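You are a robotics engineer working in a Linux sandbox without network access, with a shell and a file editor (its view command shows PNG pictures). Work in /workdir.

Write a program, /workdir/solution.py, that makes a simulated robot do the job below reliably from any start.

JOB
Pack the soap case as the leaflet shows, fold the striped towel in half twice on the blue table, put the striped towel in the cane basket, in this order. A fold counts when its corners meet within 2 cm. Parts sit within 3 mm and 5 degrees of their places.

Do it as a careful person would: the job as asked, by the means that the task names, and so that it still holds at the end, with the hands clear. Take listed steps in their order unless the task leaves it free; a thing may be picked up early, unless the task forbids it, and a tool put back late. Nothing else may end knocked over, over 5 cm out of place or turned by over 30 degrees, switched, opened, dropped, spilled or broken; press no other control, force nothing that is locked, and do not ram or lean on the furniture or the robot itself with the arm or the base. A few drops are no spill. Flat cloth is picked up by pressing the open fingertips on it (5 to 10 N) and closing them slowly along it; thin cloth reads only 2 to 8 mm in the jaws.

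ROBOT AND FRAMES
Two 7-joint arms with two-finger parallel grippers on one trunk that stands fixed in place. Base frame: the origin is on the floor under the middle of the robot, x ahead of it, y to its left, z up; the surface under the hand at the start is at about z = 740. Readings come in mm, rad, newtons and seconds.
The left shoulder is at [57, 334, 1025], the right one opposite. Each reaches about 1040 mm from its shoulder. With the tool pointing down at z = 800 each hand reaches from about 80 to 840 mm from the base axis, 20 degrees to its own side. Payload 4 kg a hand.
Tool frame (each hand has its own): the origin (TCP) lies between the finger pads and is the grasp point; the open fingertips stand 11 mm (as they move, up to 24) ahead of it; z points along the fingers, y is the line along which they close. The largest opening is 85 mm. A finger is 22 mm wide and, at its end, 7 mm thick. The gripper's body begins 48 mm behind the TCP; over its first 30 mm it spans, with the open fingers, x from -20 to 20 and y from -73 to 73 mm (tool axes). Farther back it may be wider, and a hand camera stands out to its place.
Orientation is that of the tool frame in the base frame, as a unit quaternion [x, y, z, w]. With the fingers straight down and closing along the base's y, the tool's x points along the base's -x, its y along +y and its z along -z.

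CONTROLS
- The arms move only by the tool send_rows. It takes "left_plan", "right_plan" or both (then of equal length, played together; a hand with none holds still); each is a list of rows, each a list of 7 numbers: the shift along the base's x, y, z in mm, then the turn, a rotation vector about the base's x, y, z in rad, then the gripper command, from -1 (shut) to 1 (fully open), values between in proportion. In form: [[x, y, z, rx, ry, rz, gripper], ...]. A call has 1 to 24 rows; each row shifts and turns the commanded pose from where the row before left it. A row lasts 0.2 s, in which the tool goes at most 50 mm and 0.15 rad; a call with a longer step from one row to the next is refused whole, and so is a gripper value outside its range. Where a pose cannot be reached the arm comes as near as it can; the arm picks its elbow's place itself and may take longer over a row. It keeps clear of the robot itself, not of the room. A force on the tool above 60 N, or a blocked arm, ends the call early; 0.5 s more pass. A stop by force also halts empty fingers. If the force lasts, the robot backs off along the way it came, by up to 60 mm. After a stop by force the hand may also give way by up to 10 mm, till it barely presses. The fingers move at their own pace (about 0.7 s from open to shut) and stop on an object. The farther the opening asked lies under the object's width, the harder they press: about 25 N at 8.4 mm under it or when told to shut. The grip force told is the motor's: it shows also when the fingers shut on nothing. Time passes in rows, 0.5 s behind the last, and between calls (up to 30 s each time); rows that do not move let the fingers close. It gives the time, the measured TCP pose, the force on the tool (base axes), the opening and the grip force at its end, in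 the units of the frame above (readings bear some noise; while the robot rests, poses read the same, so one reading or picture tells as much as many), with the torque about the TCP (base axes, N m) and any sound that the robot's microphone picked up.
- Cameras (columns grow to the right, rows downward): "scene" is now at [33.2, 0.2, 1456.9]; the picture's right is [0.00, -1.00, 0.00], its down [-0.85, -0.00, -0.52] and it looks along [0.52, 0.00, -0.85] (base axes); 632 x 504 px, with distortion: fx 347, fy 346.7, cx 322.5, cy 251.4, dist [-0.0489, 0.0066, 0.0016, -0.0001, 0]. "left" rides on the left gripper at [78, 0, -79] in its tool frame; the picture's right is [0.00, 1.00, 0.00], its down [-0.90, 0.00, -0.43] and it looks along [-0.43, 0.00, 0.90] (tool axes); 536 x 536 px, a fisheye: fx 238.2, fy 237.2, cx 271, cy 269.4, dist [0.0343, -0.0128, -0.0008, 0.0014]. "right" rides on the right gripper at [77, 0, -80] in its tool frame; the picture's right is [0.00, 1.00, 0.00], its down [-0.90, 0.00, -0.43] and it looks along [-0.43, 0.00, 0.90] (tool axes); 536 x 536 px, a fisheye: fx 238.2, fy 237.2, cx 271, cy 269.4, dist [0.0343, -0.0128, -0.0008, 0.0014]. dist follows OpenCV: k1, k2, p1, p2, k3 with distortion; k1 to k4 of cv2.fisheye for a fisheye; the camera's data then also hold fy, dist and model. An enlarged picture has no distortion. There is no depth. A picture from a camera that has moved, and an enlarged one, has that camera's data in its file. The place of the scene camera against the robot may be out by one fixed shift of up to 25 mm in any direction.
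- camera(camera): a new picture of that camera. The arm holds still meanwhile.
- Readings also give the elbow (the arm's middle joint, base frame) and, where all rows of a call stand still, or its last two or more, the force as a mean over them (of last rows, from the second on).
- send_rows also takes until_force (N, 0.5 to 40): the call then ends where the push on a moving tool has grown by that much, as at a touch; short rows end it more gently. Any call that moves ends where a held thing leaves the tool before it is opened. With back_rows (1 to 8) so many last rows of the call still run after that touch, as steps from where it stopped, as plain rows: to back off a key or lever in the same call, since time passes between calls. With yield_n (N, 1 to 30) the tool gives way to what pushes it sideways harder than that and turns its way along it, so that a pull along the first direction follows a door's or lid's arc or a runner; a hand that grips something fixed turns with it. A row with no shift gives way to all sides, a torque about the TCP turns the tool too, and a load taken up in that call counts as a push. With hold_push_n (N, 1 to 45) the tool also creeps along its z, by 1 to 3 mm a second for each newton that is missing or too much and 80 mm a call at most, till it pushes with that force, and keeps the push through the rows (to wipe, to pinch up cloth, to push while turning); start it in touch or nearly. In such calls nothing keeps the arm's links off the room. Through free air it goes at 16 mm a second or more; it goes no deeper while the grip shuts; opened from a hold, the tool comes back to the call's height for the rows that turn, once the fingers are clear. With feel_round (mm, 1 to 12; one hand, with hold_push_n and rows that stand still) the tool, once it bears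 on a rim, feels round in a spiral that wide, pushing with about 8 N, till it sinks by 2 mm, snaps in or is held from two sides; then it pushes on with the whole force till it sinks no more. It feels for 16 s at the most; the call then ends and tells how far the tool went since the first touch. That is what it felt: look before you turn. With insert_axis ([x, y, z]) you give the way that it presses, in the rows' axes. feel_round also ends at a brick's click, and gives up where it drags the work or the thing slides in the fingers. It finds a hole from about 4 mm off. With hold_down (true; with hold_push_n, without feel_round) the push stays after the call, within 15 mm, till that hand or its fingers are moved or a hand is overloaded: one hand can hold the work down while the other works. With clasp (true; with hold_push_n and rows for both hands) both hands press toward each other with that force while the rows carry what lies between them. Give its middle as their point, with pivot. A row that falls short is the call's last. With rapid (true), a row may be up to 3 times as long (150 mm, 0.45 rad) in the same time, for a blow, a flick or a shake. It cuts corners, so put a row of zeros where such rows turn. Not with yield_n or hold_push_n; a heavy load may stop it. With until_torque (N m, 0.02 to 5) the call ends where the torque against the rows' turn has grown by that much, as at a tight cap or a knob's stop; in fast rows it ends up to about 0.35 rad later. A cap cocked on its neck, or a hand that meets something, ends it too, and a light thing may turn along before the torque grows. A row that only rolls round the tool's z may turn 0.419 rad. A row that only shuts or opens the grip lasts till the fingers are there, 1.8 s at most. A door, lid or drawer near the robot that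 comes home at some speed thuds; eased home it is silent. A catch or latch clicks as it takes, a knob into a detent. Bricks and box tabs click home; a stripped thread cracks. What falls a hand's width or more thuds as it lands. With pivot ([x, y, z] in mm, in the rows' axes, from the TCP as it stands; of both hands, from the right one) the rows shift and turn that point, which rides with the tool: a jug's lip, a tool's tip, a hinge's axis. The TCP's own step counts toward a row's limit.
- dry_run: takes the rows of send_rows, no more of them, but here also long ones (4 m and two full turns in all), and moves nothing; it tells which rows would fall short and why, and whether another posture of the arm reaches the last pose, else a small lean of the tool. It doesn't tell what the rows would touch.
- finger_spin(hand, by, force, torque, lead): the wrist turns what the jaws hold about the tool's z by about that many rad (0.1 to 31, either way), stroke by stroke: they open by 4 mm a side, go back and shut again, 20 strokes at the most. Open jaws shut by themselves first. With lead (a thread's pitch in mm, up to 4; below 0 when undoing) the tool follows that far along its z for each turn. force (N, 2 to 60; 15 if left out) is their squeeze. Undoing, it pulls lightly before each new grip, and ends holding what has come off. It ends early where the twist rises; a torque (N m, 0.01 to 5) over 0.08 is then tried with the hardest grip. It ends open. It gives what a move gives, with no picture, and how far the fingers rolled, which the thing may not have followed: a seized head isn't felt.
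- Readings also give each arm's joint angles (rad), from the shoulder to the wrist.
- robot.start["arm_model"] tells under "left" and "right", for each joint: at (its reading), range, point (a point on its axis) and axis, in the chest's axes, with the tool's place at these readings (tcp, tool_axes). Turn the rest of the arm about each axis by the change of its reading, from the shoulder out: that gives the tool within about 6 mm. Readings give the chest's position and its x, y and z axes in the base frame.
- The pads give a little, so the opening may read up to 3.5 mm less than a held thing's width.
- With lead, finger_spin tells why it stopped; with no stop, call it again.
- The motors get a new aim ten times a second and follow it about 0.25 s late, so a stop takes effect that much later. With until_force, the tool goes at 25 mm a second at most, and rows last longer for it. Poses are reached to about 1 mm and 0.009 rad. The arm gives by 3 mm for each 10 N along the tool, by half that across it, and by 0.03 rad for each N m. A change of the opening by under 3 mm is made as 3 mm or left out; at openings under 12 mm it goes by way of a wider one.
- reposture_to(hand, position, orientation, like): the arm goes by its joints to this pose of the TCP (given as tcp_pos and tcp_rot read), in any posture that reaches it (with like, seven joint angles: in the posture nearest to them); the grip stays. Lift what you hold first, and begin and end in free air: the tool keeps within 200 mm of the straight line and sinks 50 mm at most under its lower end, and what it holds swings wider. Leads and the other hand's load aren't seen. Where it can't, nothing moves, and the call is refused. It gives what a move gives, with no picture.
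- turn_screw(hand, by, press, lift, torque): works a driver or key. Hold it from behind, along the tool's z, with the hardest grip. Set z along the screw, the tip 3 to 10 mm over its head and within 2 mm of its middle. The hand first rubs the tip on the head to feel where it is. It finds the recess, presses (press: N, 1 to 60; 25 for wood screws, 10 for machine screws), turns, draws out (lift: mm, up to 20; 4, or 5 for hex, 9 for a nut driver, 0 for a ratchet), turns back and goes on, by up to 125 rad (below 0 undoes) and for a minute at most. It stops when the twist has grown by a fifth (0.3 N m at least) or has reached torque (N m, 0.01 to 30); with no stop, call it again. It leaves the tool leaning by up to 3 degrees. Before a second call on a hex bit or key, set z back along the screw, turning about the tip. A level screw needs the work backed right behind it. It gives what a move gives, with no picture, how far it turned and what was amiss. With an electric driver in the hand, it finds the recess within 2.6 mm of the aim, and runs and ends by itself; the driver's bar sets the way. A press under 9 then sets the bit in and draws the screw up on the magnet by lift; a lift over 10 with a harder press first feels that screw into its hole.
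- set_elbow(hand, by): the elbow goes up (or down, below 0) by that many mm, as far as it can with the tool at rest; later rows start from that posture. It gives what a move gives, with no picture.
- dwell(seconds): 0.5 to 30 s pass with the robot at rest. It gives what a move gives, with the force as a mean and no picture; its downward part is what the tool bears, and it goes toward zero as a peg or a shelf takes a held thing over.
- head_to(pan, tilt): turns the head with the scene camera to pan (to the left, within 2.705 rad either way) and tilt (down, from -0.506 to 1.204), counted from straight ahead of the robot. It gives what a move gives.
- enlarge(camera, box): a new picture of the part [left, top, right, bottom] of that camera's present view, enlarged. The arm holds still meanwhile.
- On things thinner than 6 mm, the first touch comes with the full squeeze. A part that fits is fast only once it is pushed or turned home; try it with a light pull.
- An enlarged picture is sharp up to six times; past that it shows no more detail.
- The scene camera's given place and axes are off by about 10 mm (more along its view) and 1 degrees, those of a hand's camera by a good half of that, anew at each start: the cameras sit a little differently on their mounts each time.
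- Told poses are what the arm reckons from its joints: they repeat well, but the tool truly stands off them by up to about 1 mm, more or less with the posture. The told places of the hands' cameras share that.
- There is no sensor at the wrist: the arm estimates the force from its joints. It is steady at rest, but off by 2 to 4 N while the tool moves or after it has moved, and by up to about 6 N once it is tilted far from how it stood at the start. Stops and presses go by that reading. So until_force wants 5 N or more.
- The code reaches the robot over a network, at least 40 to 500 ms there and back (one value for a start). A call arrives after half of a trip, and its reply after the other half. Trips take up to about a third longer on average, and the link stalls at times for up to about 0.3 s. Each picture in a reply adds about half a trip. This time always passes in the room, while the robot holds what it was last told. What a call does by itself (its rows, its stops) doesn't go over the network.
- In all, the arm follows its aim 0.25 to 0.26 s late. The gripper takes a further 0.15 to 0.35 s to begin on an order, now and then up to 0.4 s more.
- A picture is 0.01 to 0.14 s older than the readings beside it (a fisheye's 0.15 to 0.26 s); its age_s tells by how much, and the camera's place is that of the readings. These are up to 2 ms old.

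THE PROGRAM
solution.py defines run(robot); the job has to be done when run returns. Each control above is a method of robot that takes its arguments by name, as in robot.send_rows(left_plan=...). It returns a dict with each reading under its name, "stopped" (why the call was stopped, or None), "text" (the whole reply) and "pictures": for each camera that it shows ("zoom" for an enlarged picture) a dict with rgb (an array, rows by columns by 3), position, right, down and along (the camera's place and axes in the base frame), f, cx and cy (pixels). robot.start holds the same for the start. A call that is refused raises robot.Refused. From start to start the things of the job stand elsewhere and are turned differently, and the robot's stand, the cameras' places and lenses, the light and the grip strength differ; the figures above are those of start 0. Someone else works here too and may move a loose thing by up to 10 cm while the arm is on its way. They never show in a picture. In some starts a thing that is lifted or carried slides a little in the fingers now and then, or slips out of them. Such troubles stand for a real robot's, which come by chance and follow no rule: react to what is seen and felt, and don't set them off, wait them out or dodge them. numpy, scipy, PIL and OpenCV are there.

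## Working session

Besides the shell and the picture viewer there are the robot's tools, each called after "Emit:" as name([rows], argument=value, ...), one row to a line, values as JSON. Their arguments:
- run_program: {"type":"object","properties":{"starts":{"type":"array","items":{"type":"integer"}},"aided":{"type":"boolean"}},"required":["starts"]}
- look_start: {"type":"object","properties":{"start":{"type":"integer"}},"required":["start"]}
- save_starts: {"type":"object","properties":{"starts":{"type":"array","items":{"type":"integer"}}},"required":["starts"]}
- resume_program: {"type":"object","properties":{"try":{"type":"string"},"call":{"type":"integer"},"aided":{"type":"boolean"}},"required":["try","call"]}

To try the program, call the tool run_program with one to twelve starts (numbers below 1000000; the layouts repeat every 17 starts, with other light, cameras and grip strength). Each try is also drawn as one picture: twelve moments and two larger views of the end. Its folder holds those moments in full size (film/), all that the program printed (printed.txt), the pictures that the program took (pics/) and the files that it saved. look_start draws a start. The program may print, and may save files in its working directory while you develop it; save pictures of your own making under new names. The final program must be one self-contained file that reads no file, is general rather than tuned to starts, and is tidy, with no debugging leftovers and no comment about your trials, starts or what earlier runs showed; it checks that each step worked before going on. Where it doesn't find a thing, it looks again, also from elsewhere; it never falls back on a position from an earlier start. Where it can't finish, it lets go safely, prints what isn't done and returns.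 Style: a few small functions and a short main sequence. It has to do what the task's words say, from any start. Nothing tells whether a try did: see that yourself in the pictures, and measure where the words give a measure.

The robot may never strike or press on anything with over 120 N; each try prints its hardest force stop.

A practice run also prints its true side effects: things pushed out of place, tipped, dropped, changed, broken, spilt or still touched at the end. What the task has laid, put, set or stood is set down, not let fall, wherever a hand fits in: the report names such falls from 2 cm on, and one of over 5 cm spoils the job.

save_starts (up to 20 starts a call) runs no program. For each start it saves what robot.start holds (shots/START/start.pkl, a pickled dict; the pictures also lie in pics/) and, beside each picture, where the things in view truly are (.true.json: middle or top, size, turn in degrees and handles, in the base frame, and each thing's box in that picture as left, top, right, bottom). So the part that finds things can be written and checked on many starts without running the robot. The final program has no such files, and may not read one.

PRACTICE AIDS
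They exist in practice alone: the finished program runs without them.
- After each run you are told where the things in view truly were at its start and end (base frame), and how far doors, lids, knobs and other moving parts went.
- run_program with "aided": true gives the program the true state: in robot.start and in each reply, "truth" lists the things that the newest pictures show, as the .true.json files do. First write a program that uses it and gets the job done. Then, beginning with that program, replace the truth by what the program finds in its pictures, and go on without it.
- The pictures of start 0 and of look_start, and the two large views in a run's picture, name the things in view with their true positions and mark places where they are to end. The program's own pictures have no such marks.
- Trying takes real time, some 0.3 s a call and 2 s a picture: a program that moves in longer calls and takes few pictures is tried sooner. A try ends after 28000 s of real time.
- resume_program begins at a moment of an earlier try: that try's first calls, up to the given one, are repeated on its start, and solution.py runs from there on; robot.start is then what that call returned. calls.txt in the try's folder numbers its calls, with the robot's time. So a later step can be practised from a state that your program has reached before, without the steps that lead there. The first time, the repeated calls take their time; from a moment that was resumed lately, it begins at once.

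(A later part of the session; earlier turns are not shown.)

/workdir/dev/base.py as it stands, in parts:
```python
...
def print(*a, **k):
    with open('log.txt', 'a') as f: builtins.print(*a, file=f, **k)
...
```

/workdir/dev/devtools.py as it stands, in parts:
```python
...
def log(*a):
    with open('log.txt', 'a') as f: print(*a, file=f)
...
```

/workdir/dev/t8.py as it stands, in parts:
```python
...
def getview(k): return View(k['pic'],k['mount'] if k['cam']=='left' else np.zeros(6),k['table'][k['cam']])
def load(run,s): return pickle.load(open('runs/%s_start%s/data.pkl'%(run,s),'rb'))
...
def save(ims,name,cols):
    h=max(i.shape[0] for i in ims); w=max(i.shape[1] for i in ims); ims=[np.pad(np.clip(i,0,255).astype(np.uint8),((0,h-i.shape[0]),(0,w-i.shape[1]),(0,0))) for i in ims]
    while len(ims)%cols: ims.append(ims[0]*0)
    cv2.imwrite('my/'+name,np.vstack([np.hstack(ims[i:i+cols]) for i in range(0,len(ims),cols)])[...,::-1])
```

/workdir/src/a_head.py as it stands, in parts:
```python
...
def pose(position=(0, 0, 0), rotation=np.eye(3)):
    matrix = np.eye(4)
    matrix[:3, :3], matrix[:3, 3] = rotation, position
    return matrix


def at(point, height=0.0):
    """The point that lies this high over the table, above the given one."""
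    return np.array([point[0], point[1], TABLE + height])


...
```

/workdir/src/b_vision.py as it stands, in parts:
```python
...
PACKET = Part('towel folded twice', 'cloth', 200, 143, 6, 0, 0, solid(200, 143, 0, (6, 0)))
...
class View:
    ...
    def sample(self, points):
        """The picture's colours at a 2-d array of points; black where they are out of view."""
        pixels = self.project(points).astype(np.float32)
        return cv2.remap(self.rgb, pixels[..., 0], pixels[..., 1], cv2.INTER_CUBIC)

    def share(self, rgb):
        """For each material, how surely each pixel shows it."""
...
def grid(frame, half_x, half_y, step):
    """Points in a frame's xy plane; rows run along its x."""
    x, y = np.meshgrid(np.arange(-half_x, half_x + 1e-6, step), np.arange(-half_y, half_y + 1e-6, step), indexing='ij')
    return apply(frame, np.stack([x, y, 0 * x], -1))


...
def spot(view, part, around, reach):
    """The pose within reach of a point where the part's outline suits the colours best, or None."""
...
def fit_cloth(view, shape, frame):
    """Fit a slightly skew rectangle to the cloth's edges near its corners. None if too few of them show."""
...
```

```bash
cd /workdir; cat src/d_case.py
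```

```text
# ---------------------------------------------------------------- the soap case

SURVEY_POINTS = ((580, 300), (560, 450), (500, 150), (680, 330))
ASIDE = ((0, 0, 0), (0, 0, 0), (-45, 30, 10), (20, -55, 10), (-45, -45, 30), (30, 55, 30), (0, 0, 0))  # out of a lamp's glare


def above(frame):
    return camera_over(frame[:3, 3], 210, np.pi / 2)


def measure(view, part, around, reach):
    """The pose of a part that stands within reach of a point, or None."""
    frame = spot(view, part, around, reach)
    if frame is None:
        return None
    frame, met = trace(view, part, frame)
    if part is STRAINER and strainer_holes(view, frame):
        return (fit_holes(view, frame, (0, 1, 5)) or [frame])[0]
    return frame if met > .5 else None


def strainer_holes(view, frame):
    """The best fit of the strainer's holes, though a camera that is not yet calibrated may misjudge its distance."""
    fits = []
    for nearer in (0, .07, -.07):
        start = trace(view, STRAINER, pose((view.frame - frame)[:3, 3] * nearer) @ frame)[0]
        fits.append(fit_holes(view, trace(view, STRAINER, start, range(6), (5, 3, 1.5))[0]))
        if fits[-1] and len(fits[-1][1]) > .9 * len(HOLES):
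            break
    return max(filter(None, fits), key=lambda fit: len(fit[1]), default=None)


def survey(rig, known, needed):
    """Look over the parts from high up, from one place after another till the needed one shows."""
    rig.rise(LEFT)
    for point in SURVEY_POINTS:
        rig.go(LEFT, camera_over(point, 390, np.pi / 2), settle=2)
        view = rig.look()
        seen = {part.name: spot(view, part, at(view.frame[:3, 3]), 300) for part in (CASE, *(part for part, _ in LEAFLET))}
        known.update({name: frame for name, frame in seen.items() if frame is not None})
        if seen[needed.name] is not None:
            return
    raise Trouble(f'the {needed.name} is not to be seen')


def locate(rig, known, part, vantage):
    """Measure a part from the tool pose that vantage gives for it, following it if it is no longer where it was."""
    for aside in ASIDE:
        if part.name not in known:
            survey(rig, known, part)
        before = known.pop(part.name)
        rig.go(LEFT, pose(aside) @ vantage(before), settle=2)
        view = rig.look()
        frame = measure(view, part, before[:3, 3], 30)
        if frame is None:
            frame = measure(view, part, before[:3, 3], 130)
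        if frame is not None:
            known[part.name] = frame
            if apart(frame, before) < 20 and abs(wrap(heading(frame[:, 0]) - heading(before[:, 0]), np.pi)) < .25:
                return frame, view
    raise Trouble(f'the {part.name} could not be measured')


def calibrate(rig, known):
    """Find how the left camera sits on its hand by looking at the strainer's holes from three sides."""
    for _ in range(4):
        sightings = []
        for yaw, shift, height in ((1.6, (40, -30, 0), 200), (4.4, (0, 0, 0), 175), (3.0, (-10, 50, 0), 220)):
            frame, view = locate(rig, known, STRAINER, lambda f: camera_over(f[:3, 3] + shift, height, yaw))
            holes = strainer_holes(view, frame)
            sightings += [(view, *holes)] if holes else []
        if len(sightings) == 3:
            mount, error = fit_mount(sightings)
            error > .2 and log('mount', error)  # dev
            if error < .45:
                rig.mount[LEFT] = mount
                known.clear()
                return
    raise Trouble("the hand's camera could not be calibrated")


def room_for_fingers(known, part, yaw):
    """The least gap between the open fingers round a part and the other parts."""
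    centre = known[part.name][:3, 3]
    tips = [centre + turn(Z * yaw) @ (x, side * (part.span / 2 + 14), 0) for x in (-11, 11) for side in (1, -1)]
    gaps = [25]
    for other in (CASE, *(p for p, _ in LEAFLET)):
        if other is not part and other.name in known:
            local = abs(apply(np.linalg.inv(known[other.name]), tips))
            gaps.append(np.maximum(local[:, 0] - other.length / 2, local[:, 1] - other.width / 2).min())
    return min(gaps)


def grasp_pose(known, part, frame):
    """Where the tool takes a part. Far out it leans, which keeps the camera off the leaflet."""
    if part.length == part.width:
        yaws = np.arange(.4, 3, .2)
    else:
        across = heading(frame[:, 0]) + np.pi / 2 * (part is STRAINER)
        yaws = [yaw for yaw in across % np.pi + np.array([0, np.pi]) if .2 < yaw < 5.6]
    far = frame[0, 3] > 680
    liked = np.pi if part is STRAINER else 1.0 if far else 1.8
    yaw = min(yaws, key=lambda a: abs(a - liked) - room_for_fingers({**known, part.name: frame}, part, a) / 5)
    pitch = .25 * (far and np.cos(yaw) < -.6 and part is not LID)
    rotation = in_reach(LEFT, pose(at(frame[:3, 3], 45), lean(down(yaw)[:, 0], pitch) @ down(yaw)))[:3, :3]
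    tips = frame[:3, 3] + Z * (part.tips + 11 * abs(rotation[2, 0]))
    return pose(tips - rotation[:, 2] * tips_ahead(part.span), rotation)


def holds(rig, part):
    return max(part.span - 5, .7) < rig.opening(LEFT) < part.span + 3


def squared(held, part):
    """The pose in the hand once the jaws have centred the part and squared it to their pads."""
    up = held[:3, 2] * (1, 0, 1) / np.hypot(held[0, 2], held[2, 2])
    axes = (Y, np.cross(up, Y), up) if part is STRAINER else (np.cross(-Y, up), -Y, up)
    return pose(held[:3, 3] * (1, 0, 1), np.array(axes).T)


def grip(rig, part, frame, grasp):
    """Come down round a part and shut the jaws. Gives its pose in the tool's frame."""
    rig.asked[LEFT] = min(85, max(part.span + 13, 30))
    rig.go(LEFT, raised(grasp, CLEAR - part.tips), raised(grasp, 44 - part.tips), step=35, settle=0)
    if rig.feel(LEFT, grasp) > 3:
        raise Trouble(f'the fingers met something on the way to the {part.name}')
    rig.jaws(0, LEFT, rows=4)
    log('   grip', rig.opening(LEFT), rig.state['left_grip_force'], (rig.tool(LEFT) - grasp)[:3, 3].round(1))  # dev
    if not holds(rig, part):
        raise Trouble(f'the {part.name} is not in the jaws')
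    return squared(np.linalg.inv(rig.tool(LEFT)) @ frame, part)


def let_go(rig):
    rig.jaws(np.clip(rig.opening(LEFT) + 8, 20, 85), LEFT)
    rig.rise(LEFT, CLEAR + 45)


def seen_in_hand(rig, view, part, held):
    """The part's pose in the hand as the picture shows it, for it may have slid."""
    def shown(points):
        return points[:, 0] > 25 if part is LID else (abs(points[:, 0]) > 11) | (points[:, 2] < part.tips - 10)

    tool = rig.tool(LEFT)
    if not holds(rig, part):
        raise Trouble(f'the {part.name} has slipped out')
    if part is STRAINER:
        holes = fit_holes(view, tool @ held)
        seen, met = (holes[0], 1) if holes else (None, 0)
    else:
        seen, met = trace(view, part, tool @ held, (0,), shown=shown, on_table=False)
    inhand(rig, part, tool @ held, tool @ held if seen is None else seen, met)  # dev
    if met < .3:
        raise Trouble(f'the {part.name} lies askew in the jaws')
    return np.linalg.inv(tool) @ seen


def case_axes(frame):
    """The case's frame with x toward the robot's right, as on the leaflet."""
    return frame if frame[1, 0] < 0 else frame @ pose(rotation=turn(Z * np.pi))


def by_holes(view, case):
    """The case's pose made finer by the holes of the strainer in it, if enough of them show."""
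    holes = fit_holes(view, raised(case, 4), (0, 1, 5))
    return raised(holes[0], -4) if holes and apart(holes[0], case) < 2 else case


def find_case(rig, known, vantage, filled):
    """The case's pose and the picture it came from."""
    before = known.get(CASE.name)  # dev
    case, view = locate(rig, known, CASE, vantage)
    if filled:
        case = by_holes(view, case)
    else:
        case = trace(rig.closer(view, apply(case, CASE.hull)), CASE, case, searches=(1.5, 1))[0]
    known[CASE.name] = case_axes(case)
    note(rig, 'case', CASE, case, before)  # dev
    return known[CASE.name], view


def tool_for(place, held):
    """The tool pose that puts a held part in its place; of the two ways round, the one that suits the wrist."""
    ways = [place @ pose(rotation=turn(Z * half)) @ np.linalg.inv(held) for half in (0, np.pi)]
    return min(ways, key=lambda tool: abs(hand_yaw(LEFT, tool) - 2.4))


def aim(rig, known, part, held):
    """Bring the held part near the case and look at both. Gives the case's pose and the pose in the hand."""
    def vantage(case):
        rotation = tool_for(case, held)[:3, :3]
        shift, height = (5, 180) if part is LID else (-15, 210)
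        return pose(at(case[:3, 3] + flat(rotation[:, 0]) * shift, height) - rotation @ CAMERA, rotation)

    if part is not LID:
        case, view = find_case(rig, known, vantage, part is not STRAINER)
        return case, seen_in_hand(rig, view, part, held)
    case = known[CASE.name]
    rig.go(LEFT, vantage(case), settle=2)
    view, side = rig.look(), rig.tool(LEFT)[:3, 0] @ case[:3, 0]
    seen, met = trace(view, CASE, case, shown=lambda points: points[:, 0] * side > 30)
    log('   case under lid', (seen - case)[:2, 3].round(1), round(met, 2))  # dev
    if met < .6 or apart(seen, case) > 2:
        raise Trouble('the soap case has moved')
    return case, seen_in_hand(rig, view, part, held)


def close_case(rig, place, held):
    """Hook one corner of the held lid over the case's rim, push the case into line with it and lower the rest."""
    near = np.sign(place[:3, :2].T @ (SHOULDER[LEFT] - place[:3, 3]))

    def lid(outward, height, tilt):
        step = np.r_[near * outward, height, -near[1] * tilt / 38, near[0] * tilt / 85, 0]
        return tool_for(nudge(place, step), held)

    rig.rise(LEFT, lid(0, 14, 0)[2, 3] - TABLE)
    rig.go(LEFT, lid(2.6, CLEAR - 22, 0), lid(2.6, 26, 4), step=30, settle=0)
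    rig.feel(LEFT, lid(2.6, 4, 4), step=3)
    rim = 10 + (rig.tool(LEFT) - lid(2.6, 10, 4))[2, 3]
    log('   rim %.1f' % rim, (rig.tool(LEFT) - lid(2.6, 10, 4))[:2, 3].round(1), sound(rig))  # dev
    if not holds(rig, LID) or not 6 < rim < 17:
        raise Trouble("the lid does not meet the case's rim")
    path = [lid(2.6, rim + 2, 4), lid(-2.5, rim + 2, 4), lid(-3.5, rim - 3, 1.8), lid(-4, rim - 7, 0)]
    rig.play(rig.plan({LEFT: path}, 1.5, 0), until_force=15)
    rig.feel(LEFT, lid(-4, rim - 18, 0), step=1.5, force=10)
    log('   sunk %.1f' % (rig.tool(LEFT) - lid(-4, rim, 0))[2, 3], (rig.tool(LEFT) - lid(-4, rim, 0))[:2, 3].round(1))  # dev
    if not -14 < (rig.tool(LEFT) - lid(-4, rim, 0))[2, 3] < -7.5:
        raise Trouble('the lid does not go over the rim')
    return pose(place[:3, :2] @ near * -3.5)


def insert(rig, part, place, held):
    """Lower the held part into its place, trying a little to each side if it meets the rim."""
    goal, depth = tool_for(place, held), TABLE + RIM - place[2, 3]
    rig.go(LEFT, raised(goal, depth + CLEAR - RIM), raised(goal, depth + 18), step=30, settle=0)
    for shift in ((0, 0), (1, 0), (-1, 0), (0, 1), (0, -1), (1, 1), (-1, -1), (1, -1), (-1, 1)):
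        target = pose(place[:3, :2] @ shift * .8) @ goal
        rig.go(LEFT, raised(target, depth + 4), step=10, settle=0)
        missing = rig.feel(LEFT, raised(target, -1), step=3) - 1
        log('   down', shift, 'missing %.1f' % missing, (rig.tool(LEFT) - target)[:2, 3].round(1), sound(rig))  # dev
        if not holds(rig, part):
            return
        if missing < depth / 2:
            rig.feel(LEFT, raised(target, -8), step=1.5, force=6)
            return
    raise Trouble(f'the {part.name} does not go in')


def put_back(rig, part, grasp):
    """Set what the hand may still hold down where it was taken."""
    if holds(rig, part):
        rig.rise(LEFT, grasp[2, 3] - TABLE + CLEAR)
        rig.go(LEFT, raised(grasp, CLEAR), raised(grasp, 20), step=30, settle=0)
        rig.feel(LEFT, raised(grasp, -3))
    let_go(rig)


def carry_in(rig, known, part, where):
    """Take a part from the table and set it in its place in the case."""
    rig.asked[LEFT] = min(85, max(part.span + 13, 30))
    frame, _ = locate(rig, known, part, lambda f: raised(grasp_pose(known, part, f), CLEAR + 5 - part.tips))
    note(rig, 'pick', part, frame)  # dev
    grasp = grasp_pose(known, part, frame)
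    try:
        held = grip(rig, part, frame, grasp)
        rig.go(LEFT, raised(grasp, 12), raised(grasp, CLEAR), step=20, settle=0)
        case, held = aim(rig, known, part, held)
        if part is LID:
            known[CASE.name] = close_case(rig, case @ pose(where), held) @ case
        else:
            insert(rig, part, case @ pose(where), held)
    except Trouble:
        put_back(rig, part, grasp)
        raise
    let_go(rig)


def found_in_case(view, part, case, where):
    """The pose of a part that stands at or near its place in the case, or None."""
    place = case @ pose(where)
    if part is STRAINER:
        return (fit_holes(view, place) or [None])[0]
    holes = find_holes(view, raised(case, 4), 1.5)[0]
    log('   holes under', np.sum(np.linalg.norm((holes - where)[:, :2], axis=1) < 16))  # dev
    if np.sum(np.linalg.norm((holes - where)[:, :2], axis=1) < 16) > 5:
        return None
    best = (1.25, None)
    for along in (0, -8, 8):
        frame, met = trace(view, part, place @ pose(X * along), searches=(6, 3, 1.5, 1.5), on_table=False)
        share = view.share(view.sample(grid(raised(frame, part.top), 9, 9, 2)))
        best = max(best, (met + np.maximum(share[part.colour], share['glare']).mean(), frame), key=lambda pair: pair[0])
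    log('   top', round(best[0], 2))  # dev
    return best[1]


def lid_on_case(view, place):
    """The lid's place and its pose, or None. If it lies level at the right height, it has centred the case under it."""
    frame, met = max((trace(view, LID, nudge(place, (0, 0, height, 0, pitch, 0)), (0, 1, 2, 4, 5), (5, 3, 1.5))
                      for height, pitch in ((0, 0), (5, .06), (5, -.06), (10, 0))), key=lambda fit: fit[1])
    log('   lid', (np.linalg.inv(place) @ frame)[:3, 3].round(1), 'pitch %.1f met %.2f' % (np.degrees(frame[2, 0]), met))  # dev
    if met < .6:
        return place, None
    return frame if -4 < frame[2, 3] - place[2, 3] < 2.8 and abs(frame[2, 0]) < .03 else place, frame


def inspect(rig, known, part, where):
    """Look straight down on the part's place. Gives that place and the part's pose, or None if it is not there."""
    for _ in range(3):
        before = known[CASE.name]
        rig.go(LEFT, camera_over(apply(before, where), 190, hand_yaw(LEFT, rig.tool(LEFT))), settle=2)
        view = rig.look()
        if part is LID:
            return lid_on_case(view, before @ pose(where))
        case, met = trace(view, CASE, before, searches=(3, 1.5))
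        log('   case met', round(met, 2), round(apart(case, before), 1))  # dev
        if met > .55 and apart(case, before) < 2.5:
            known[CASE.name] = case = by_holes(view, case)
            note(rig, 'case', CASE, case, before)  # dev
            return case @ pose(where), found_in_case(view, part, case, where)
        find_case(rig, known, above, part is not STRAINER)
    raise Trouble('the soap case does not stay in its place')


def misplaced(place, frame):
    """How far a part is from its place, as a share of what is allowed."""
    offset = np.linalg.inv(place) @ frame
    return max(np.linalg.norm(offset[:3, 3]) / 3, np.linalg.norm(Rotation.from_matrix(offset[:3, :3]).as_rotvec()) / .087)


def adjust(rig, part, frame, place):
    """Take a part that stands a little off in the case, with the fingertips above the rim, and set it right."""
    part = part._replace(tips=24) if part.span > 10 and part is not LID else part
    upright = pose(rotation=down(np.pi / 2 * (part is STRAINER))) @ pose(-Z * (part.tips + tips_ahead(part.span)))
    grasp = tool_for(frame, np.linalg.inv(upright))
    held = grip(rig, part, frame, grasp)
    if part is LID:
        close_case(rig, place, held)
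    else:
        rig.go(LEFT, raised(grasp, 4), raised(tool_for(place, held), 4), step=4)
        rig.feel(LEFT, raised(tool_for(place, held), -3), step=1.5, force=6)
    let_go(rig)


def pack(rig, known, part, where):
    """Get one part into its place, looking each time how it has come to stand."""
    place = frame = None
    for attempt in range(6):
        try:
            if frame is None:
                carry_in(rig, known, part, where)
            else:
                adjust(rig, part, frame, place)
        except Trouble as trouble:
            print(f'Trying again: {trouble}.')
            log('TROUBLE', trouble)  # dev
            let_go(rig)
            find_case(rig, known, above, part is not STRAINER)
        place, frame = inspect(rig, known, part, where)
        report(rig, part, place, frame)  # dev
        if frame is not None and misplaced(place, frame) < .5 + .08 * attempt:
            known.pop(part.name, None)
            return
    raise Trouble(f'the {part.name} is not in its place')


def pack_case(rig):
    known = {}
    calibrate(rig, known)
    survey(rig, known, CASE)
    for part, where in LEAFLET:
        pack(rig, known, part, where)
```

```bash
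cd /workdir; cat src/b_vision.py; cat dev/t8.py; cat dev/devtools.py; cat dev/tl.sh dev/logs.sh dev/build.sh dev/final.sh
```

```text
# ---------------------------------------------------------------- the things

# A part's frame lies in the middle of its underside, with x along its length. top is the height at which its footprint
# shows, span its width between the jaws and tips how high above its underside the fingers end.
Part = namedtuple('Part', 'name colour length width top span tips hull')
SOAP = solid(33, 52, 4, (0, 4), (1.2, 1.2), (4, 0), (30, 0), (32.8, 1.2), (34, 4))
CASE = Part('soap case', 'copper', 175, 79, 28, 0, 0, solid(175, 79, 0, (0, 0), (20.5, 0), (32, 3.5)))
LID = Part('lid', 'copper', 175, 79, 30, 79, 8, solid(175, 79, 0, (0, 0), (30, 0), (35, 6)))
STRAINER = Part('strainer', 'grey', 161, 65, 6, 4, 14, solid(161, 65, 0, (6, 0)))
LAUREL = Part('laurel soap', 'green', 33, 52, 28, 52, 23.5, SOAP)
ROSE = Part('rose soap', 'pink', 33, 52, 28, 52, 23.5, SOAP)
PUMICE = Part('pumice stone', 'grey', 40, 40, 26, 40, 16, solid(40, 40, 20, (0, 3), (8, 0), (26, 0), (34, 3.3)))
HENNA = Part('henna pot', 'gold', 30, 30, 33, 30, 17, solid(30, 30, 15, (0, 2.3), (2, 1.3), (27, 0), (32, 0), (35, 2)))
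TOWEL = Part('towel', 'cloth', 283, 401, 1, 0, 0, solid(283, 401, 0, (1, 0)))
STRIP = Part('towel folded once', 'cloth', 142, 408, 3, 0, 0, solid(142, 408, 0, (3, 0)))
PACKET = Part('towel folded twice', 'cloth', 200, 143, 6, 0, 0, solid(200, 143, 0, (6, 0)))
BASKET = Part('basket', 'cane', 290, 216, 38, 0, 0, solid(290, 216, 12, (38, 0)))
HOLES = np.array([(side * (11 + 9.8 * i), 11.16 * j, 6) for side in (1, -1) for i in range(7) for j in range(-2, 3)])

# The leaflet: each part, in order, with its place in the case.
LEAFLET = ((STRAINER, (0, 0, 4)), (LAUREL, (-61.5, 0, 10)), (ROSE, (-22, 0, 10)), (PUMICE, (25, 0, 10)),
           (HENNA, (63.3, 0, 10)), (LID, (0, 0, 22)))
RIM = 32

# Warmth and greenness (see chroma) of each material, counted from those of the table top.
COLOURS = {'table': (0, 0), 'grey': (.48, -.02), 'copper': (1.2, -.08), 'green': (.82, .2), 'pink': (.68, -.22),
           'gold': (1.34, .22), 'teal': (-.7, .3), 'red': (1.2, -.42), 'bleached': (.42, -.14)}
CANE, CREAM = (.9, .05), .5
COLOUR_SPREAD = (.2, .08)


# ---------------------------------------------------------------- seeing

Cloth = namedtuple('Cloth', 'frame size edges')


def chroma(rgb):
    """Warmth and greenness of each pixel; neither depends on how brightly it is lit."""
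    r, g, b = np.moveaxis(np.log(np.maximum(rgb, 0) + 8), -1, 0)
    return np.stack([r - b, g - (r + b) / 2], -1)


class View:
    """A picture with its camera. mount corrects the told place of the camera, table is the table's colour in it."""

    def __init__(self, picture, mount=np.zeros(6), table=None):
        self.rgb = np.asarray(picture['rgb'], np.float32)
        u, _, vt = np.linalg.svd(np.array([picture['right'], picture['down'], picture['along']]).T)
        self.told = pose(picture['position'], u @ vt)
        self.frame = nudge(self.told, mount)
        self.focal = np.array([picture['f'], picture.get('fy', picture['f'])])
        self.centre = np.array([picture['cx'], picture['cy']])
        self.fisheye = picture.get('model') == 'fisheye'
        self.dist = np.array(picture.get('dist', [0] * 5), float)
        self.white = max(190, .96 * np.percentile(self.rgb[..., 0], 99.5))
        self.table = self.table_colour() if table is None else table

    def table_colour(self):
        colours = chroma(cv2.blur(self.rgb, (5, 5)))[self.rgb.min(-1) > 30]
        warmth = colours[:, 0]
        return np.median(colours[warmth < np.percentile(warmth, 3) + .12], 0)

    def project(self, points, frame=None):
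        frame = self.frame if frame is None else frame
        x, y, z = np.moveaxis((np.asarray(points, float) - frame[:3, 3]) @ frame[:3, :3], -1, 0)
        if self.fisheye:
            radius = np.maximum(np.hypot(x, y), 1e-9)
            angle = np.arctan2(radius, z)
            scale = angle * np.polyval([*self.dist[::-1], 1], angle ** 2) / radius
            return np.stack([x * scale, y * scale], -1) * self.focal + self.centre
        x, y = x / np.maximum(z, 1), y / np.maximum(z, 1)
        k1, k2, p1, p2, k3 = self.dist
        r2 = np.minimum(x * x + y * y, 3)
        scale = np.polyval([k3, k2, k1, 1], r2)
        return np.stack([x * scale + 2 * p1 * x * y + p2 * (r2 + 2 * x * x),
                         y * scale + p1 * (r2 + 2 * y * y) + 2 * p2 * x * y], -1) * self.focal + self.centre

    def sample(self, points):
        """The picture's colours at a 2-d array of points; black where they are out of view."""
        pixels = self.project(points).astype(np.float32)
        return cv2.remap(self.rgb, pixels[..., 0], pixels[..., 1], cv2.INTER_CUBIC)

    def share(self, rgb):
        """For each material, how surely each pixel shows it."""
        colours = chroma(rgb) - self.table
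        fits = {name: np.exp(-(((colours - c) / COLOUR_SPREAD) ** 2).sum(-1) / 2) for name, c in COLOURS.items()}
        fits['pink'] += 2 * fits.pop('bleached') * (rgb[..., 0] > 215)
        fits['gold'] += fits.pop('teal')
        total = sum(fits.values()) + .02
        fits['glare'] = total * (rgb[..., :2].min(-1) > 190)
        fits['cloth'] = (fits['grey'] + fits['pink'] + fits['red']) * (rgb[..., 0] > 60)
        fits['cane'] = total * np.exp(-(((colours - CANE) / COLOUR_SPREAD) ** 2).sum(-1) / 2)
        return {name: (fit / total * (rgb.max(-1) > 18)).astype(np.float32) for name, fit in fits.items()}

    def contrast(self, rgb):
        """Zero on the table, in shade or not, and above zero on everything that lies on it."""
        return abs((rgb[..., 0] + 8) * np.exp(-self.table[0]) - (rgb[..., 2] + 8))

    def cast(self, points, height=0.0):
        """Where the rays through these points meet a level plane."""
        rays = np.asarray(points) - self.frame[:3, 3]
        return self.frame[:3, 3] + rays * ((TABLE + height - self.frame[2, 3]) / rays[..., 2:])


def grid(frame, half_x, half_y, step):
    """Points in a frame's xy plane; rows run along its x."""
    x, y = np.meshgrid(np.arange(-half_x, half_x + 1e-6, step), np.arange(-half_y, half_y + 1e-6, step), indexing='ij')
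    return apply(frame, np.stack([x, y, 0 * x], -1))


def silhouette(view, hull, frame):
    """Points of a convex model that form its outline in the view, and the outline's outward directions on the table."""
    hull = np.array(hull, float)
    shadow = view.cast(apply(frame, hull))
    order = cv2.convexHull(np.float32(shadow[:, :2]), returnPoints=False).ravel()
    corners, sides = hull[order], np.roll(shadow[order], -1, 0) - shadow[order]
    lengths = np.linalg.norm(sides, axis=1)
    places = np.interp((np.arange(160) + .5) / 160 * lengths.sum(), np.r_[0, lengths.cumsum()], np.arange(len(order) + 1))
    side = places.astype(int)
    points = corners[side] + (places - side)[:, None] * (np.roll(corners, -1, 0) - corners)[side]
    return points, np.cross(sides[side] / lengths[side, None], Z)


def spot(view, part, around, reach):
    """The pose within reach of a point where the part's outline suits the colours best, or None."""
    step = 2 if part.width < 100 else 4
    half = step * int((np.hypot(part.length, part.width) / 2 + 32) / step)
    points = grid(standing(around, 0, part.top), reach + half, reach + half, step)
    share = view.share(view.sample(points))
    own = share[part.colour]
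    if part in (CASE, LID, STRAINER, HENNA):
        own = np.maximum(own, share['glare'] * np.clip(cv2.blur(own, (17, 17)) * 20, 0, 1))
    extra = 0 * own
    if part.colour == 'copper':
        knob = np.clip(cv2.blur(share['gold'], (21, 21)) * 7, 0, 1)
        extra = (knob - 1 if part is LID else -knob) * .6
        own = own + share['gold']
    best = (.75, None)
    for yaw in np.arange(0, np.pi, np.pi / 30) if part.length != part.width else [0]:
        edge, normals = (a[::4] for a in silhouette(view, part.hull, standing(around, yaw)))
        edge = view.cast(apply(standing(around, yaw), edge), part.top)
        outside = (grid(standing(around, 0), half, half, step) @ normals.T - (edge * normals).sum(1)).max(-1)
        inner = (outside < -1) & (outside > (-8 if part is CASE else -99))
        ring = (outside > 2) & (outside < 12)
        inner, ring = (np.float32(m / m.sum()) for m in (inner, ring))
        score = cv2.filter2D(own, -1, inner - ring / 2) + cv2.filter2D(share['table'], -1, (ring - inner) / 2) + extra
        score[np.abs(points[..., :2] - around[:2]).max(-1) > reach] = 0
        index = np.unravel_index(score.argmax(), score.shape)
        if score[index] > best[0]:
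            best = score[index], standing(points[index], wrap(yaw, np.pi))
    spot.score = best[0]  # dev
    return best[1]


def peak(curves):
    """Place and height of each row's maximum, between samples."""
    rows, index = np.arange(len(curves)), curves[:, 1:-1].argmax(1) + 1
    a, b, c = (curves[rows, index + k] for k in (-1, 0, 1))
    return index + np.clip((a - c) / np.minimum(2 * (a - 2 * b + c), -1e-9), -1, 1), b


def varied(frame, free, values):
    step = np.zeros(6)
    step[list(free)] = values
    return nudge(frame, step)


def trace(view, part, frame, free=(0, 1, 5), searches=(8, 4, 2, 1.5), shown=None, on_table=True):
    """Fit the part's outline to the picture's edges. Gives the pose and the share of the outline that was met.

    free lists the steps of nudge() that may change; shown picks the model points that nothing hides."""
    free = [k for k in free if k != 5 or part.length != part.width]
    scale = np.array([1 if k < 3 else .02 for k in free])
    for search in searches:
        points, normals = silhouette(view, part.hull, frame)
        if shown:
            points, normals = points[shown(points)], normals[shown(points)]
        start = view.cast(apply(frame, points))
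        offsets = np.arange(-search - 1, search + 1.01, .25)
        colours = cv2.GaussianBlur(view.sample(start[:, None] + normals[:, None] * offsets[:, None]), (9, 1), 2)
        edges = -np.gradient(view.contrast(colours), axis=1) if on_table else np.linalg.norm(np.gradient(colours, axis=1), axis=2)
        index, strength = peak(edges)
        found, usual = offsets[0] + index * .25, max(np.median(strength), .3)
        weight = np.clip(strength / usual, 0, 1) * (abs(found) < search + .5)

        def moved(x):
            return ((view.cast(apply(varied(frame, free, x), points)) - start) * normals).sum(1)

        if search > 5:
            shifts = np.zeros((len(offsets[::4]) ** 2, len(free) + 1))
            shifts[:, :2] = grid(np.eye(4), search + 1, search + 1, 1).reshape(-1, 3)[:, :2]
            slopes = np.array([moved(unit) for unit in np.eye(len(free))])
            columns = np.clip((shifts[:, :-1] @ slopes - offsets[0]) / .25 + .5, 0, len(offsets) - 1).astype(int)
            best = shifts[np.tanh(edges[np.arange(len(points)), columns] / usual).sum(1).argmax(), :-1]
        else:
            best = least_squares(lambda x: np.r_[(moved(x) - found) * weight, x / scale * .05], 0 * scale,
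                                 loss='cauchy', f_scale=search / 4, x_scale=scale).x
        met, frame = np.mean((abs(moved(best) - found) < 1) & (weight > .3)), varied(frame, free, best)
    return frame, met


def find_holes(view, frame, search=4.0):
    """Model points and pixels of the strainer's holes that show near where this pose has them."""
    offsets = grid(np.eye(4), 7, 7, .5)
    model, pixels = [], []
    for hole in HOLES:
        patch = np.log(np.maximum(view.sample(apply(frame, hole + offsets)).mean(-1), 0) + 8)
        dark = cv2.GaussianBlur(patch, (0, 0), 4) - cv2.GaussianBlur(patch, (0, 0), 2)
        i, j = np.unravel_index(np.where(abs(offsets).max(-1) <= search, dark, -1).argmax(), dark.shape)
        (u, v), _ = peak(np.array([dark[i - 1:i + 2, j], dark[i, j - 1:j + 2]]))
        if dark[i, j] > .04 and abs(offsets[i, j]).max() < search:
            model.append(hole)
            pixels.append(view.project(apply(frame, hole + offsets[i, j] + [(u - 1) / 2, (v - 1) / 2, 0])))
    return np.array(model).reshape(-1, 3), np.array(pixels).reshape(-1, 2)


def fit_holes(view, frame, free=(0, 1, 2, 3, 4, 5)):
    """The strainer's pose from its holes, with the holes that agree; None if too few do."""
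    for search in (4.5, 2.5):
        model, pixels = find_holes(view, frame, search)
        if len(model) < 18:
            return None

        fit = least_squares(lambda x: (view.project(apply(varied(frame, free, x), model)) - pixels).ravel(),
                            np.zeros(len(free)), loss='cauchy', f_scale=search / 5, x_scale='jac')
        frame, good = varied(frame, free, fit.x), np.linalg.norm(fit.fun.reshape(-1, 2), axis=1) < 1
    return (frame, model[good], pixels[good]) if good.sum() >= 18 else None


def fit_mount(sightings):
    """How the camera truly sits on its hand, from (view, pose, holes, pixels) of the resting strainer."""
    first = sightings[0][1]
    yaw = heading(first[:, 0])

    def misfit(x):
        errors = []
        for view, frame, model, pixels in sightings:
            same_way = standing(x[6:8], x[8] + np.pi * (frame[:3, 0] @ first[:3, 0] < 0))
            errors.append(view.project(apply(same_way, model), nudge(view.told, x[:6])) - pixels)
        return np.concatenate(errors).ravel()

    fit = least_squares(misfit, np.r_[np.zeros(6), first[:2, 3], yaw], x_scale='jac')
    fit_mount.x = fit.x  # dev
    return fit.x[:6], np.sqrt(np.mean(fit.fun ** 2))



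def cloth_edge(view, point, way, search=25):
    """Where cloth gives way to table on the line that runs outward through this point; None if not near it."""
    offsets = np.arange(-search - 4, search + 4.1, .5)
    rgb = view.sample(point + offsets[:, None] * way + np.arange(-6, 7, 2)[:, None, None] * np.cross(Z, way))
    has_colour = (rgb.max(-1) > 20) & (rgb[..., 0] < view.white)
    warmth = np.where(has_colour, np.minimum(chroma(rgb)[..., 0] - view.table[0], CREAM), CREAM).mean(0)
    slope = -np.gradient(cv2.GaussianBlur(warmth[None], (13, 1), 2), axis=1)
    index = peak(slope[:, 8:-8])[0][0] + 8
    inside, outside = warmth[int(index) - 7], warmth[int(index) + 7]
    return point + way * (offsets[0] + index / 2) if inside - outside > .15 and inside > CREAM / 2 else None


def fit_cloth(view, shape, frame):
    """Fit a slightly skew rectangle to the cloth's edges near its corners. None if too few of them show."""
    halves = np.array([shape.length, shape.width]) / 2
    for search in (30, 16):
        edges = []
        for axis, side, end, back in product((0, 1), (1, -1), (1, -1), (18, 36)):
            local = np.r_[np.where(np.arange(2) == axis, side * halves, end * (halves - back)), shape.top]
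            edges.append((axis, side, cloth_edge(view, apply(frame, local), side * frame[:3, axis], search)))
        edges = [edge for edge in edges if edge[2] is not None]
        if len(edges) < 12:
            return None

        def misfit(x):
            inverse = np.array([[1, 0, 0], [x[5], 1, 0]]) @ np.linalg.inv(varied(frame, (0, 1, 5), x[:3]))[:3]
            return [side * inverse[axis] @ [*point, 1] - x[3 + axis] for axis, side, point in edges]

        x = least_squares(misfit, np.r_[0, 0, 0, halves, 0], loss='soft_l1', f_scale=2, x_scale='jac').x
        frame, halves = varied(frame, (0, 1, 5), x[:3]), x[3:5]
    return Cloth(frame, 2 * halves, edges)


def unmoved(view, cloth):
    """Whether the cloth's edges, as far as they show, are still where they were measured."""
    axes = [axis for axis, side, point in cloth.edges
            if cloth_edge(view, point, side * cloth.frame[:3, axis], 12) is not None]
    min(axes.count(0), axes.count(1)) < 3 and log('   unmoved', axes.count(0), axes.count(1))  # dev
    return min(axes.count(0), axes.count(1)) >= 2


def stripe_near(view, point, way):
    """The middle of the thin red stripe that crosses the line through this point along way, or None."""
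    offsets = np.arange(-20, 20, .5)
    points = point + offsets[:, None] * way + np.arange(-2, 3)[:, None, None] * np.cross(Z, way)
    redness = -chroma(view.sample(points))[..., 1].mean(0, keepdims=True)
    index, height = peak(cv2.GaussianBlur(redness, (13, 1), 2) - np.median(redness))
    return point + way * (offsets[0] + index[0] / 2) if height[0] > .05 else None

import pickle,glob,sys,time
exec(open('src/a_head.py').read()); exec(open('src/b_vision.py').read()); log=print
def getview(k): return View(k['pic'],k['mount'] if k['cam']=='left' else np.zeros(6),k['table'][k['cam']])
def load(run,s): return pickle.load(open('runs/%s_start%s/data.pkl'%(run,s),'rb'))
def top(v,c,hx,hy,s=1,z=2): return v.sample(grid(standing(c,0,z),hx,hy,s))[::-1,::-1]
def mark(im,c,hx,hy,s,p,col=(0,255,0)): cv2.circle(im,(int((hy-(p[1]-c[1]))/s),int((hx-(p[0]-c[0]))/s)),2,col,-1)
def save(ims,name,cols):
    h=max(i.shape[0] for i in ims); w=max(i.shape[1] for i in ims); ims=[np.pad(np.clip(i,0,255).astype(np.uint8),((0,h-i.shape[0]),(0,w-i.shape[1]),(0,0))) for i in ims]
    while len(ims)%cols: ims.append(ims[0]*0)
    cv2.imwrite('my/'+name,np.vstack([np.hstack(ims[i:i+cols]) for i in range(0,len(ims),cols)])[...,::-1])
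# ---- dev tools
import os, pickle, traceback
START = int(os.getcwd().split('start')[-1].split('_')[0]) if '_start' in os.getcwd() else 0
KEPT = []; TRUE = {}
NAMES = {'soap case': 'copper soap case', 'lid': 'copper case lid', 'strainer': 'soap strainer'}
def log(*a):
    with open('log.txt', 'a') as f: print(*a, file=f)
def keep(rig, camera, picture):
    import inspect
    KEPT.append(dict(tag='/'.join(f.function for f in inspect.stack()[2:5]), cam=camera, pic=picture, tool={h: rig.tool(h) for h in HANDS}, mount=rig.mount[LEFT], table=dict(rig.table), time=rig.state['time'], opening=rig.opening(LEFT), truth=dict(TRUE), notes=[]))
def sound(rig):
    return [l for l in rig.state['text'].split('\n') if 'sound' in l.lower() or 'click' in l.lower() or 'thud' in l.lower()]
def note(rig, tag, part, frame, before=None):
    KEPT[-1]['notes'].append((tag, part.name, frame))
    t = TRUE.get(NAMES.get(part.name, part.name)); s = ''
    if t: s += ' true%s' % (frame[:2, 3] - t['centre'][:2]).round(1)
    if before is not None: s += ' moved%s %.2f' % ((frame - before)[:2, 3].round(1), np.degrees(wrap(heading(frame[:, 0]) - heading(before[:, 0]), np.pi)))
    log('%.0f' % rig.state['time'], tag, part.name, s)
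def report(rig, part, place, frame):
    c, t = TRUE.get('copper soap case'), TRUE.get(NAMES.get(part.name, part.name)); s = ''
    if c and t: s = 'true %s foot %d yaw %d tilt %d' % ((turn(-Z * heading(place[:, 0])) @ (np.array(t['centre']) - c['centre']))[:2].round(1), t['foot_top_z'][0], (t['yaw'] - c['yaw'] + 90) % 180 - 90, t['tilt'])
    log('   =>', part.name, None if frame is None else (np.linalg.inv(place) @ frame)[:3, 3].round(1), frame is not None and round(misplaced(place, frame), 2), s)
def inhand(rig, part, want, seen, met):
    d = np.linalg.inv(want) @ seen; t = TRUE.get(NAMES.get(part.name, part.name)); s = ''
    KEPT[-1]['notes'].append(('inhand', part.name, want))
    if t: s = 'true %s tilt %d' % ((apply(np.linalg.inv(want), t['centre']) - Z * t['size'][2] / 2).round(1), t['tilt'])
    log('   in hand', d[:3, 3].round(1), np.degrees(Rotation.from_matrix(d[:3, :3]).as_rotvec()).round(1), round(met, 2), s)
def why(rig, paths):
    rows = rig.plan({h: p[-1:] for h, p in paths.items()}, 45, 0)
    log('  WHY', rig.robot.dry_run(**{h + '_plan': r[:24] for h, r in rows.items()})['text'][:330].replace('\n', ' '))
    for h in paths: log('     ', h, np.round(rig.state[h + '_tcp_pos']), paths[h][-1][:3, 3].round(), np.round(rig.state[h + '_joint angles'], 2))
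class Spy:
    def __init__(self, robot): self.r = robot; self.start = robot.start; self.Refused = robot.Refused
    def __getattr__(self, name):
        def call(**kw):
            r = getattr(self.r, name)(**kw)
            if name in ('camera', 'enlarge'): TRUE.update({t['name']: t for t in r.get('truth') or []})
            return r
        return call
def dev_run(robot, main):
    TRUE.update({t['name']: t for t in robot.start.get('truth') or []})
    try: main(Spy(robot))
    except Exception: log(' '.join(re.findall(r', in (\w+)', traceback.format_exc())), traceback.format_exc()[-90:].split('\n')[-2])
    robot.head_to(pan=2.6, tilt=-.4)
    pickle.dump(KEPT, open('data.pkl', 'wb'))
#!/bin/bash
# one line per start for towel runs
for d in $(ls -d /workdir/runs/$1_start* | sort -t t -k3 -V); do f=$d/log.txt
echo "${d##*start} $(grep -v '^mount\|^ ' $f | head -1 | cut -c1-40) |$(grep ' hang ' $f | tail -1 | sed 's/.*hang//') |$(grep ' fold2' $f | sed 's/.*fold2//; s/,-*[0-9]*)/)/g; s/ [NF][LR]//g; s/top.*S/S/') | $(grep pinch $f | tail -1 | sed 's/.*pinch//') $(grep hang3 $f | sed 's/.*S/S/')$(grep END $f | sed 's/.*END//; s/,-*[0-9]*)/)/g; s/ [NF][LR]//g; s/ top/ t/') $(grep -h 'TROUBLE\|dev_run\|STOPPED' $f | cut -c1-90)"; done
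#!/bin/bash
for d in $(ls -d /workdir/runs/$1_start* | sort -t t -k3 -V); do echo "== ${d##*start}"; grep -v "${2:-zzzz}" $d/log.txt | cut -c1-${3:-330}; done
#!/bin/bash
# dev build: sources + dev tools + given files (the last one defines main/run)
cd /workdir; cat src/[a-z]_*.py dev/devtools.py dev/tw2.py $@ > solution.py; python3 -c "exec(open('solution.py').read())"
#!/bin/bash
cd /workdir; cat src/[a-z]_*.py | grep -v '# dev$' | python3 -c "
import re,sys
print(re.sub(r'\n{4,}','\n\n\n',sys.stdin.read()).strip())" > solution.py; python3 -c "exec(open('solution.py').read())"; python3 -m pyflakes solution.py 2>&1 | head; wc solution.py
```

```bash
cd /workdir; cat > dev/t21.py <<'E'
exec(open('dev/t8.py').read()); exec(open('src/c_motion.py').read()); exec(open('src/f_towel.py').read())
ims=[]; R=[]
for d in sorted(glob.glob('runs/059_*')):
    s=d.split('start')[-1]; K=load('059',s); L=[k for k in K if k['tag']=='lifted']
    lines=[l for l in open(d+'/log.txt') if l.startswith('CYC')]
    for k,l in zip(L,lines):
        v=getview(k); fr,size=k['cloth']; half=size/2; out=[]
        for a,b,hx,hy in ((14,8,10,14),(6,16,6,10),(4,14,6,10),(2,16,6,10),(6,20,6,12)):
            p=grid(fr@pose((a-half[0],half[1]-b,1)),hx,hy,2); out.append(v.share(v.sample(p))['cloth'].mean())
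        R.append(('LOST' in l,*out))
        im=np.clip(v.sample(grid(fr@pose((6-half[0],half[1]-16,1)),60,60,.8)),0,255).copy(); cv2.rectangle(im,(75-12,75-7),(75+12,75+7),(0,255,0) if 'LOST' not in l else (255,255,0)); ims.append(im)
R=np.array(R); print(R[R[:,0]>0].round(2)); print(R[R[:,0]==0].max(0).round(2), np.sort(R[R[:,0]==0],0)[-5:].round(2), len(R))
save(ims,'a1.png',8)
E
python3 dev/t21.py
```

```text
[]
[0.   0.32 0.26 0.15 0.12 0.25] [[0.   0.17 0.1  0.09 0.09 0.11]
 [0.   0.19 0.1  0.09 0.1  0.11]
 [0.   0.28 0.11 0.11 0.1  0.12]
 [0.   0.3  0.17 0.12 0.11 0.24]
 [0.   0.32 0.26 0.15 0.12 0.25]] 37
```

View /workdir/my/a1.png

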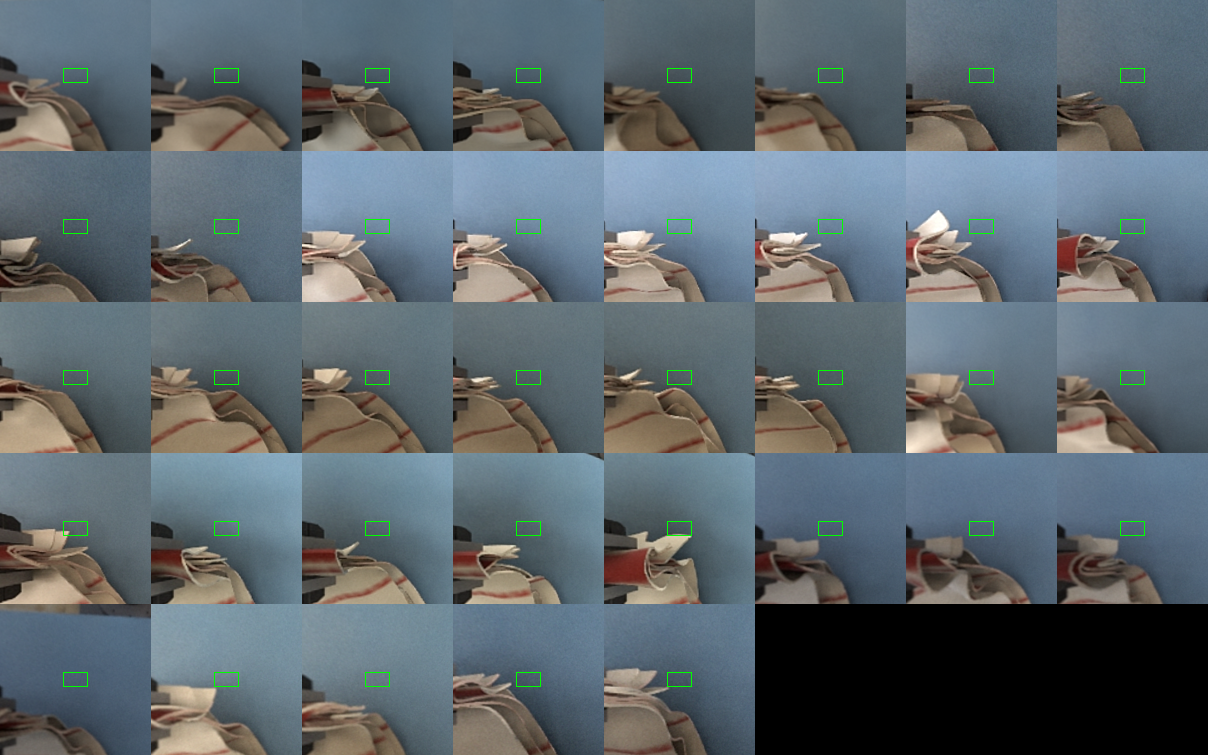

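```bash
cd /workdir; cat > dev/t20.py <<'E'
exec(open('dev/t8.py').read()); exec(open('src/c_motion.py').read()); exec(open('src/f_towel.py').read())
ims=[]
for d in sorted(glob.glob('runs/058_*')):
    s=d.split('start')[-1]; K=load('058',s); L=[k for k in K if k['tag'].startswith('take_packet')]
    if not L: continue
    k=[k for k in K if k['tag'].startswith('view_of/find_cloth')][-1]; v=getview(k); cl=fit_cloth(v,PACKET,spot(v,PACKET,at(v.frame[:3,3]),220))
    v=getview(L[-1]); half=cl.size/2; out=[]
    for a,b,hx,hy in ((14,8,10,14),(6,16,6,10),(4,14,6,10),(2,16,6,10),(6,20,6,12)):
        p=grid(cl.frame@pose((a-half[0],half[1]-b,1)),hx,hy,2); out.append(v.share(v.sample(p))['cloth'].mean())
    print(s,np.round(out,2))
    im=np.clip(v.sample(grid(cl.frame@pose((4-half[0],half[1]-14,1)),60,60,.8)),0,255).copy(); cv2.rectangle(im,(75-12,75-7),(75+12,75+7),(0,255,0)); ims.append(im)
save(ims,'a1.png',6)
E
python3 dev/t20.py
```

```text
4092 [0.14 0.14 0.13 0.13 0.15]
4110 [0.55 0.82 0.75 0.82 0.89]
4128 [0.16 0.11 0.1  0.1  0.12]
4146 [0.1  0.1  0.09 0.09 0.1 ]
4164 [0.11 0.11 0.11 0.1  0.11]
4165 [0.12 0.12 0.11 0.11 0.11]
4186 [0.08 0.08 0.07 0.07 0.08]
4206 [0.07 0.09 0.09 0.09 0.1 ]
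4225 [0.09 0.1  0.09 0.09 0.11]
4244 [0.47 0.72 0.66 0.75 0.81]
4273 [0.15 0.16 0.16 0.17 0.16]
```

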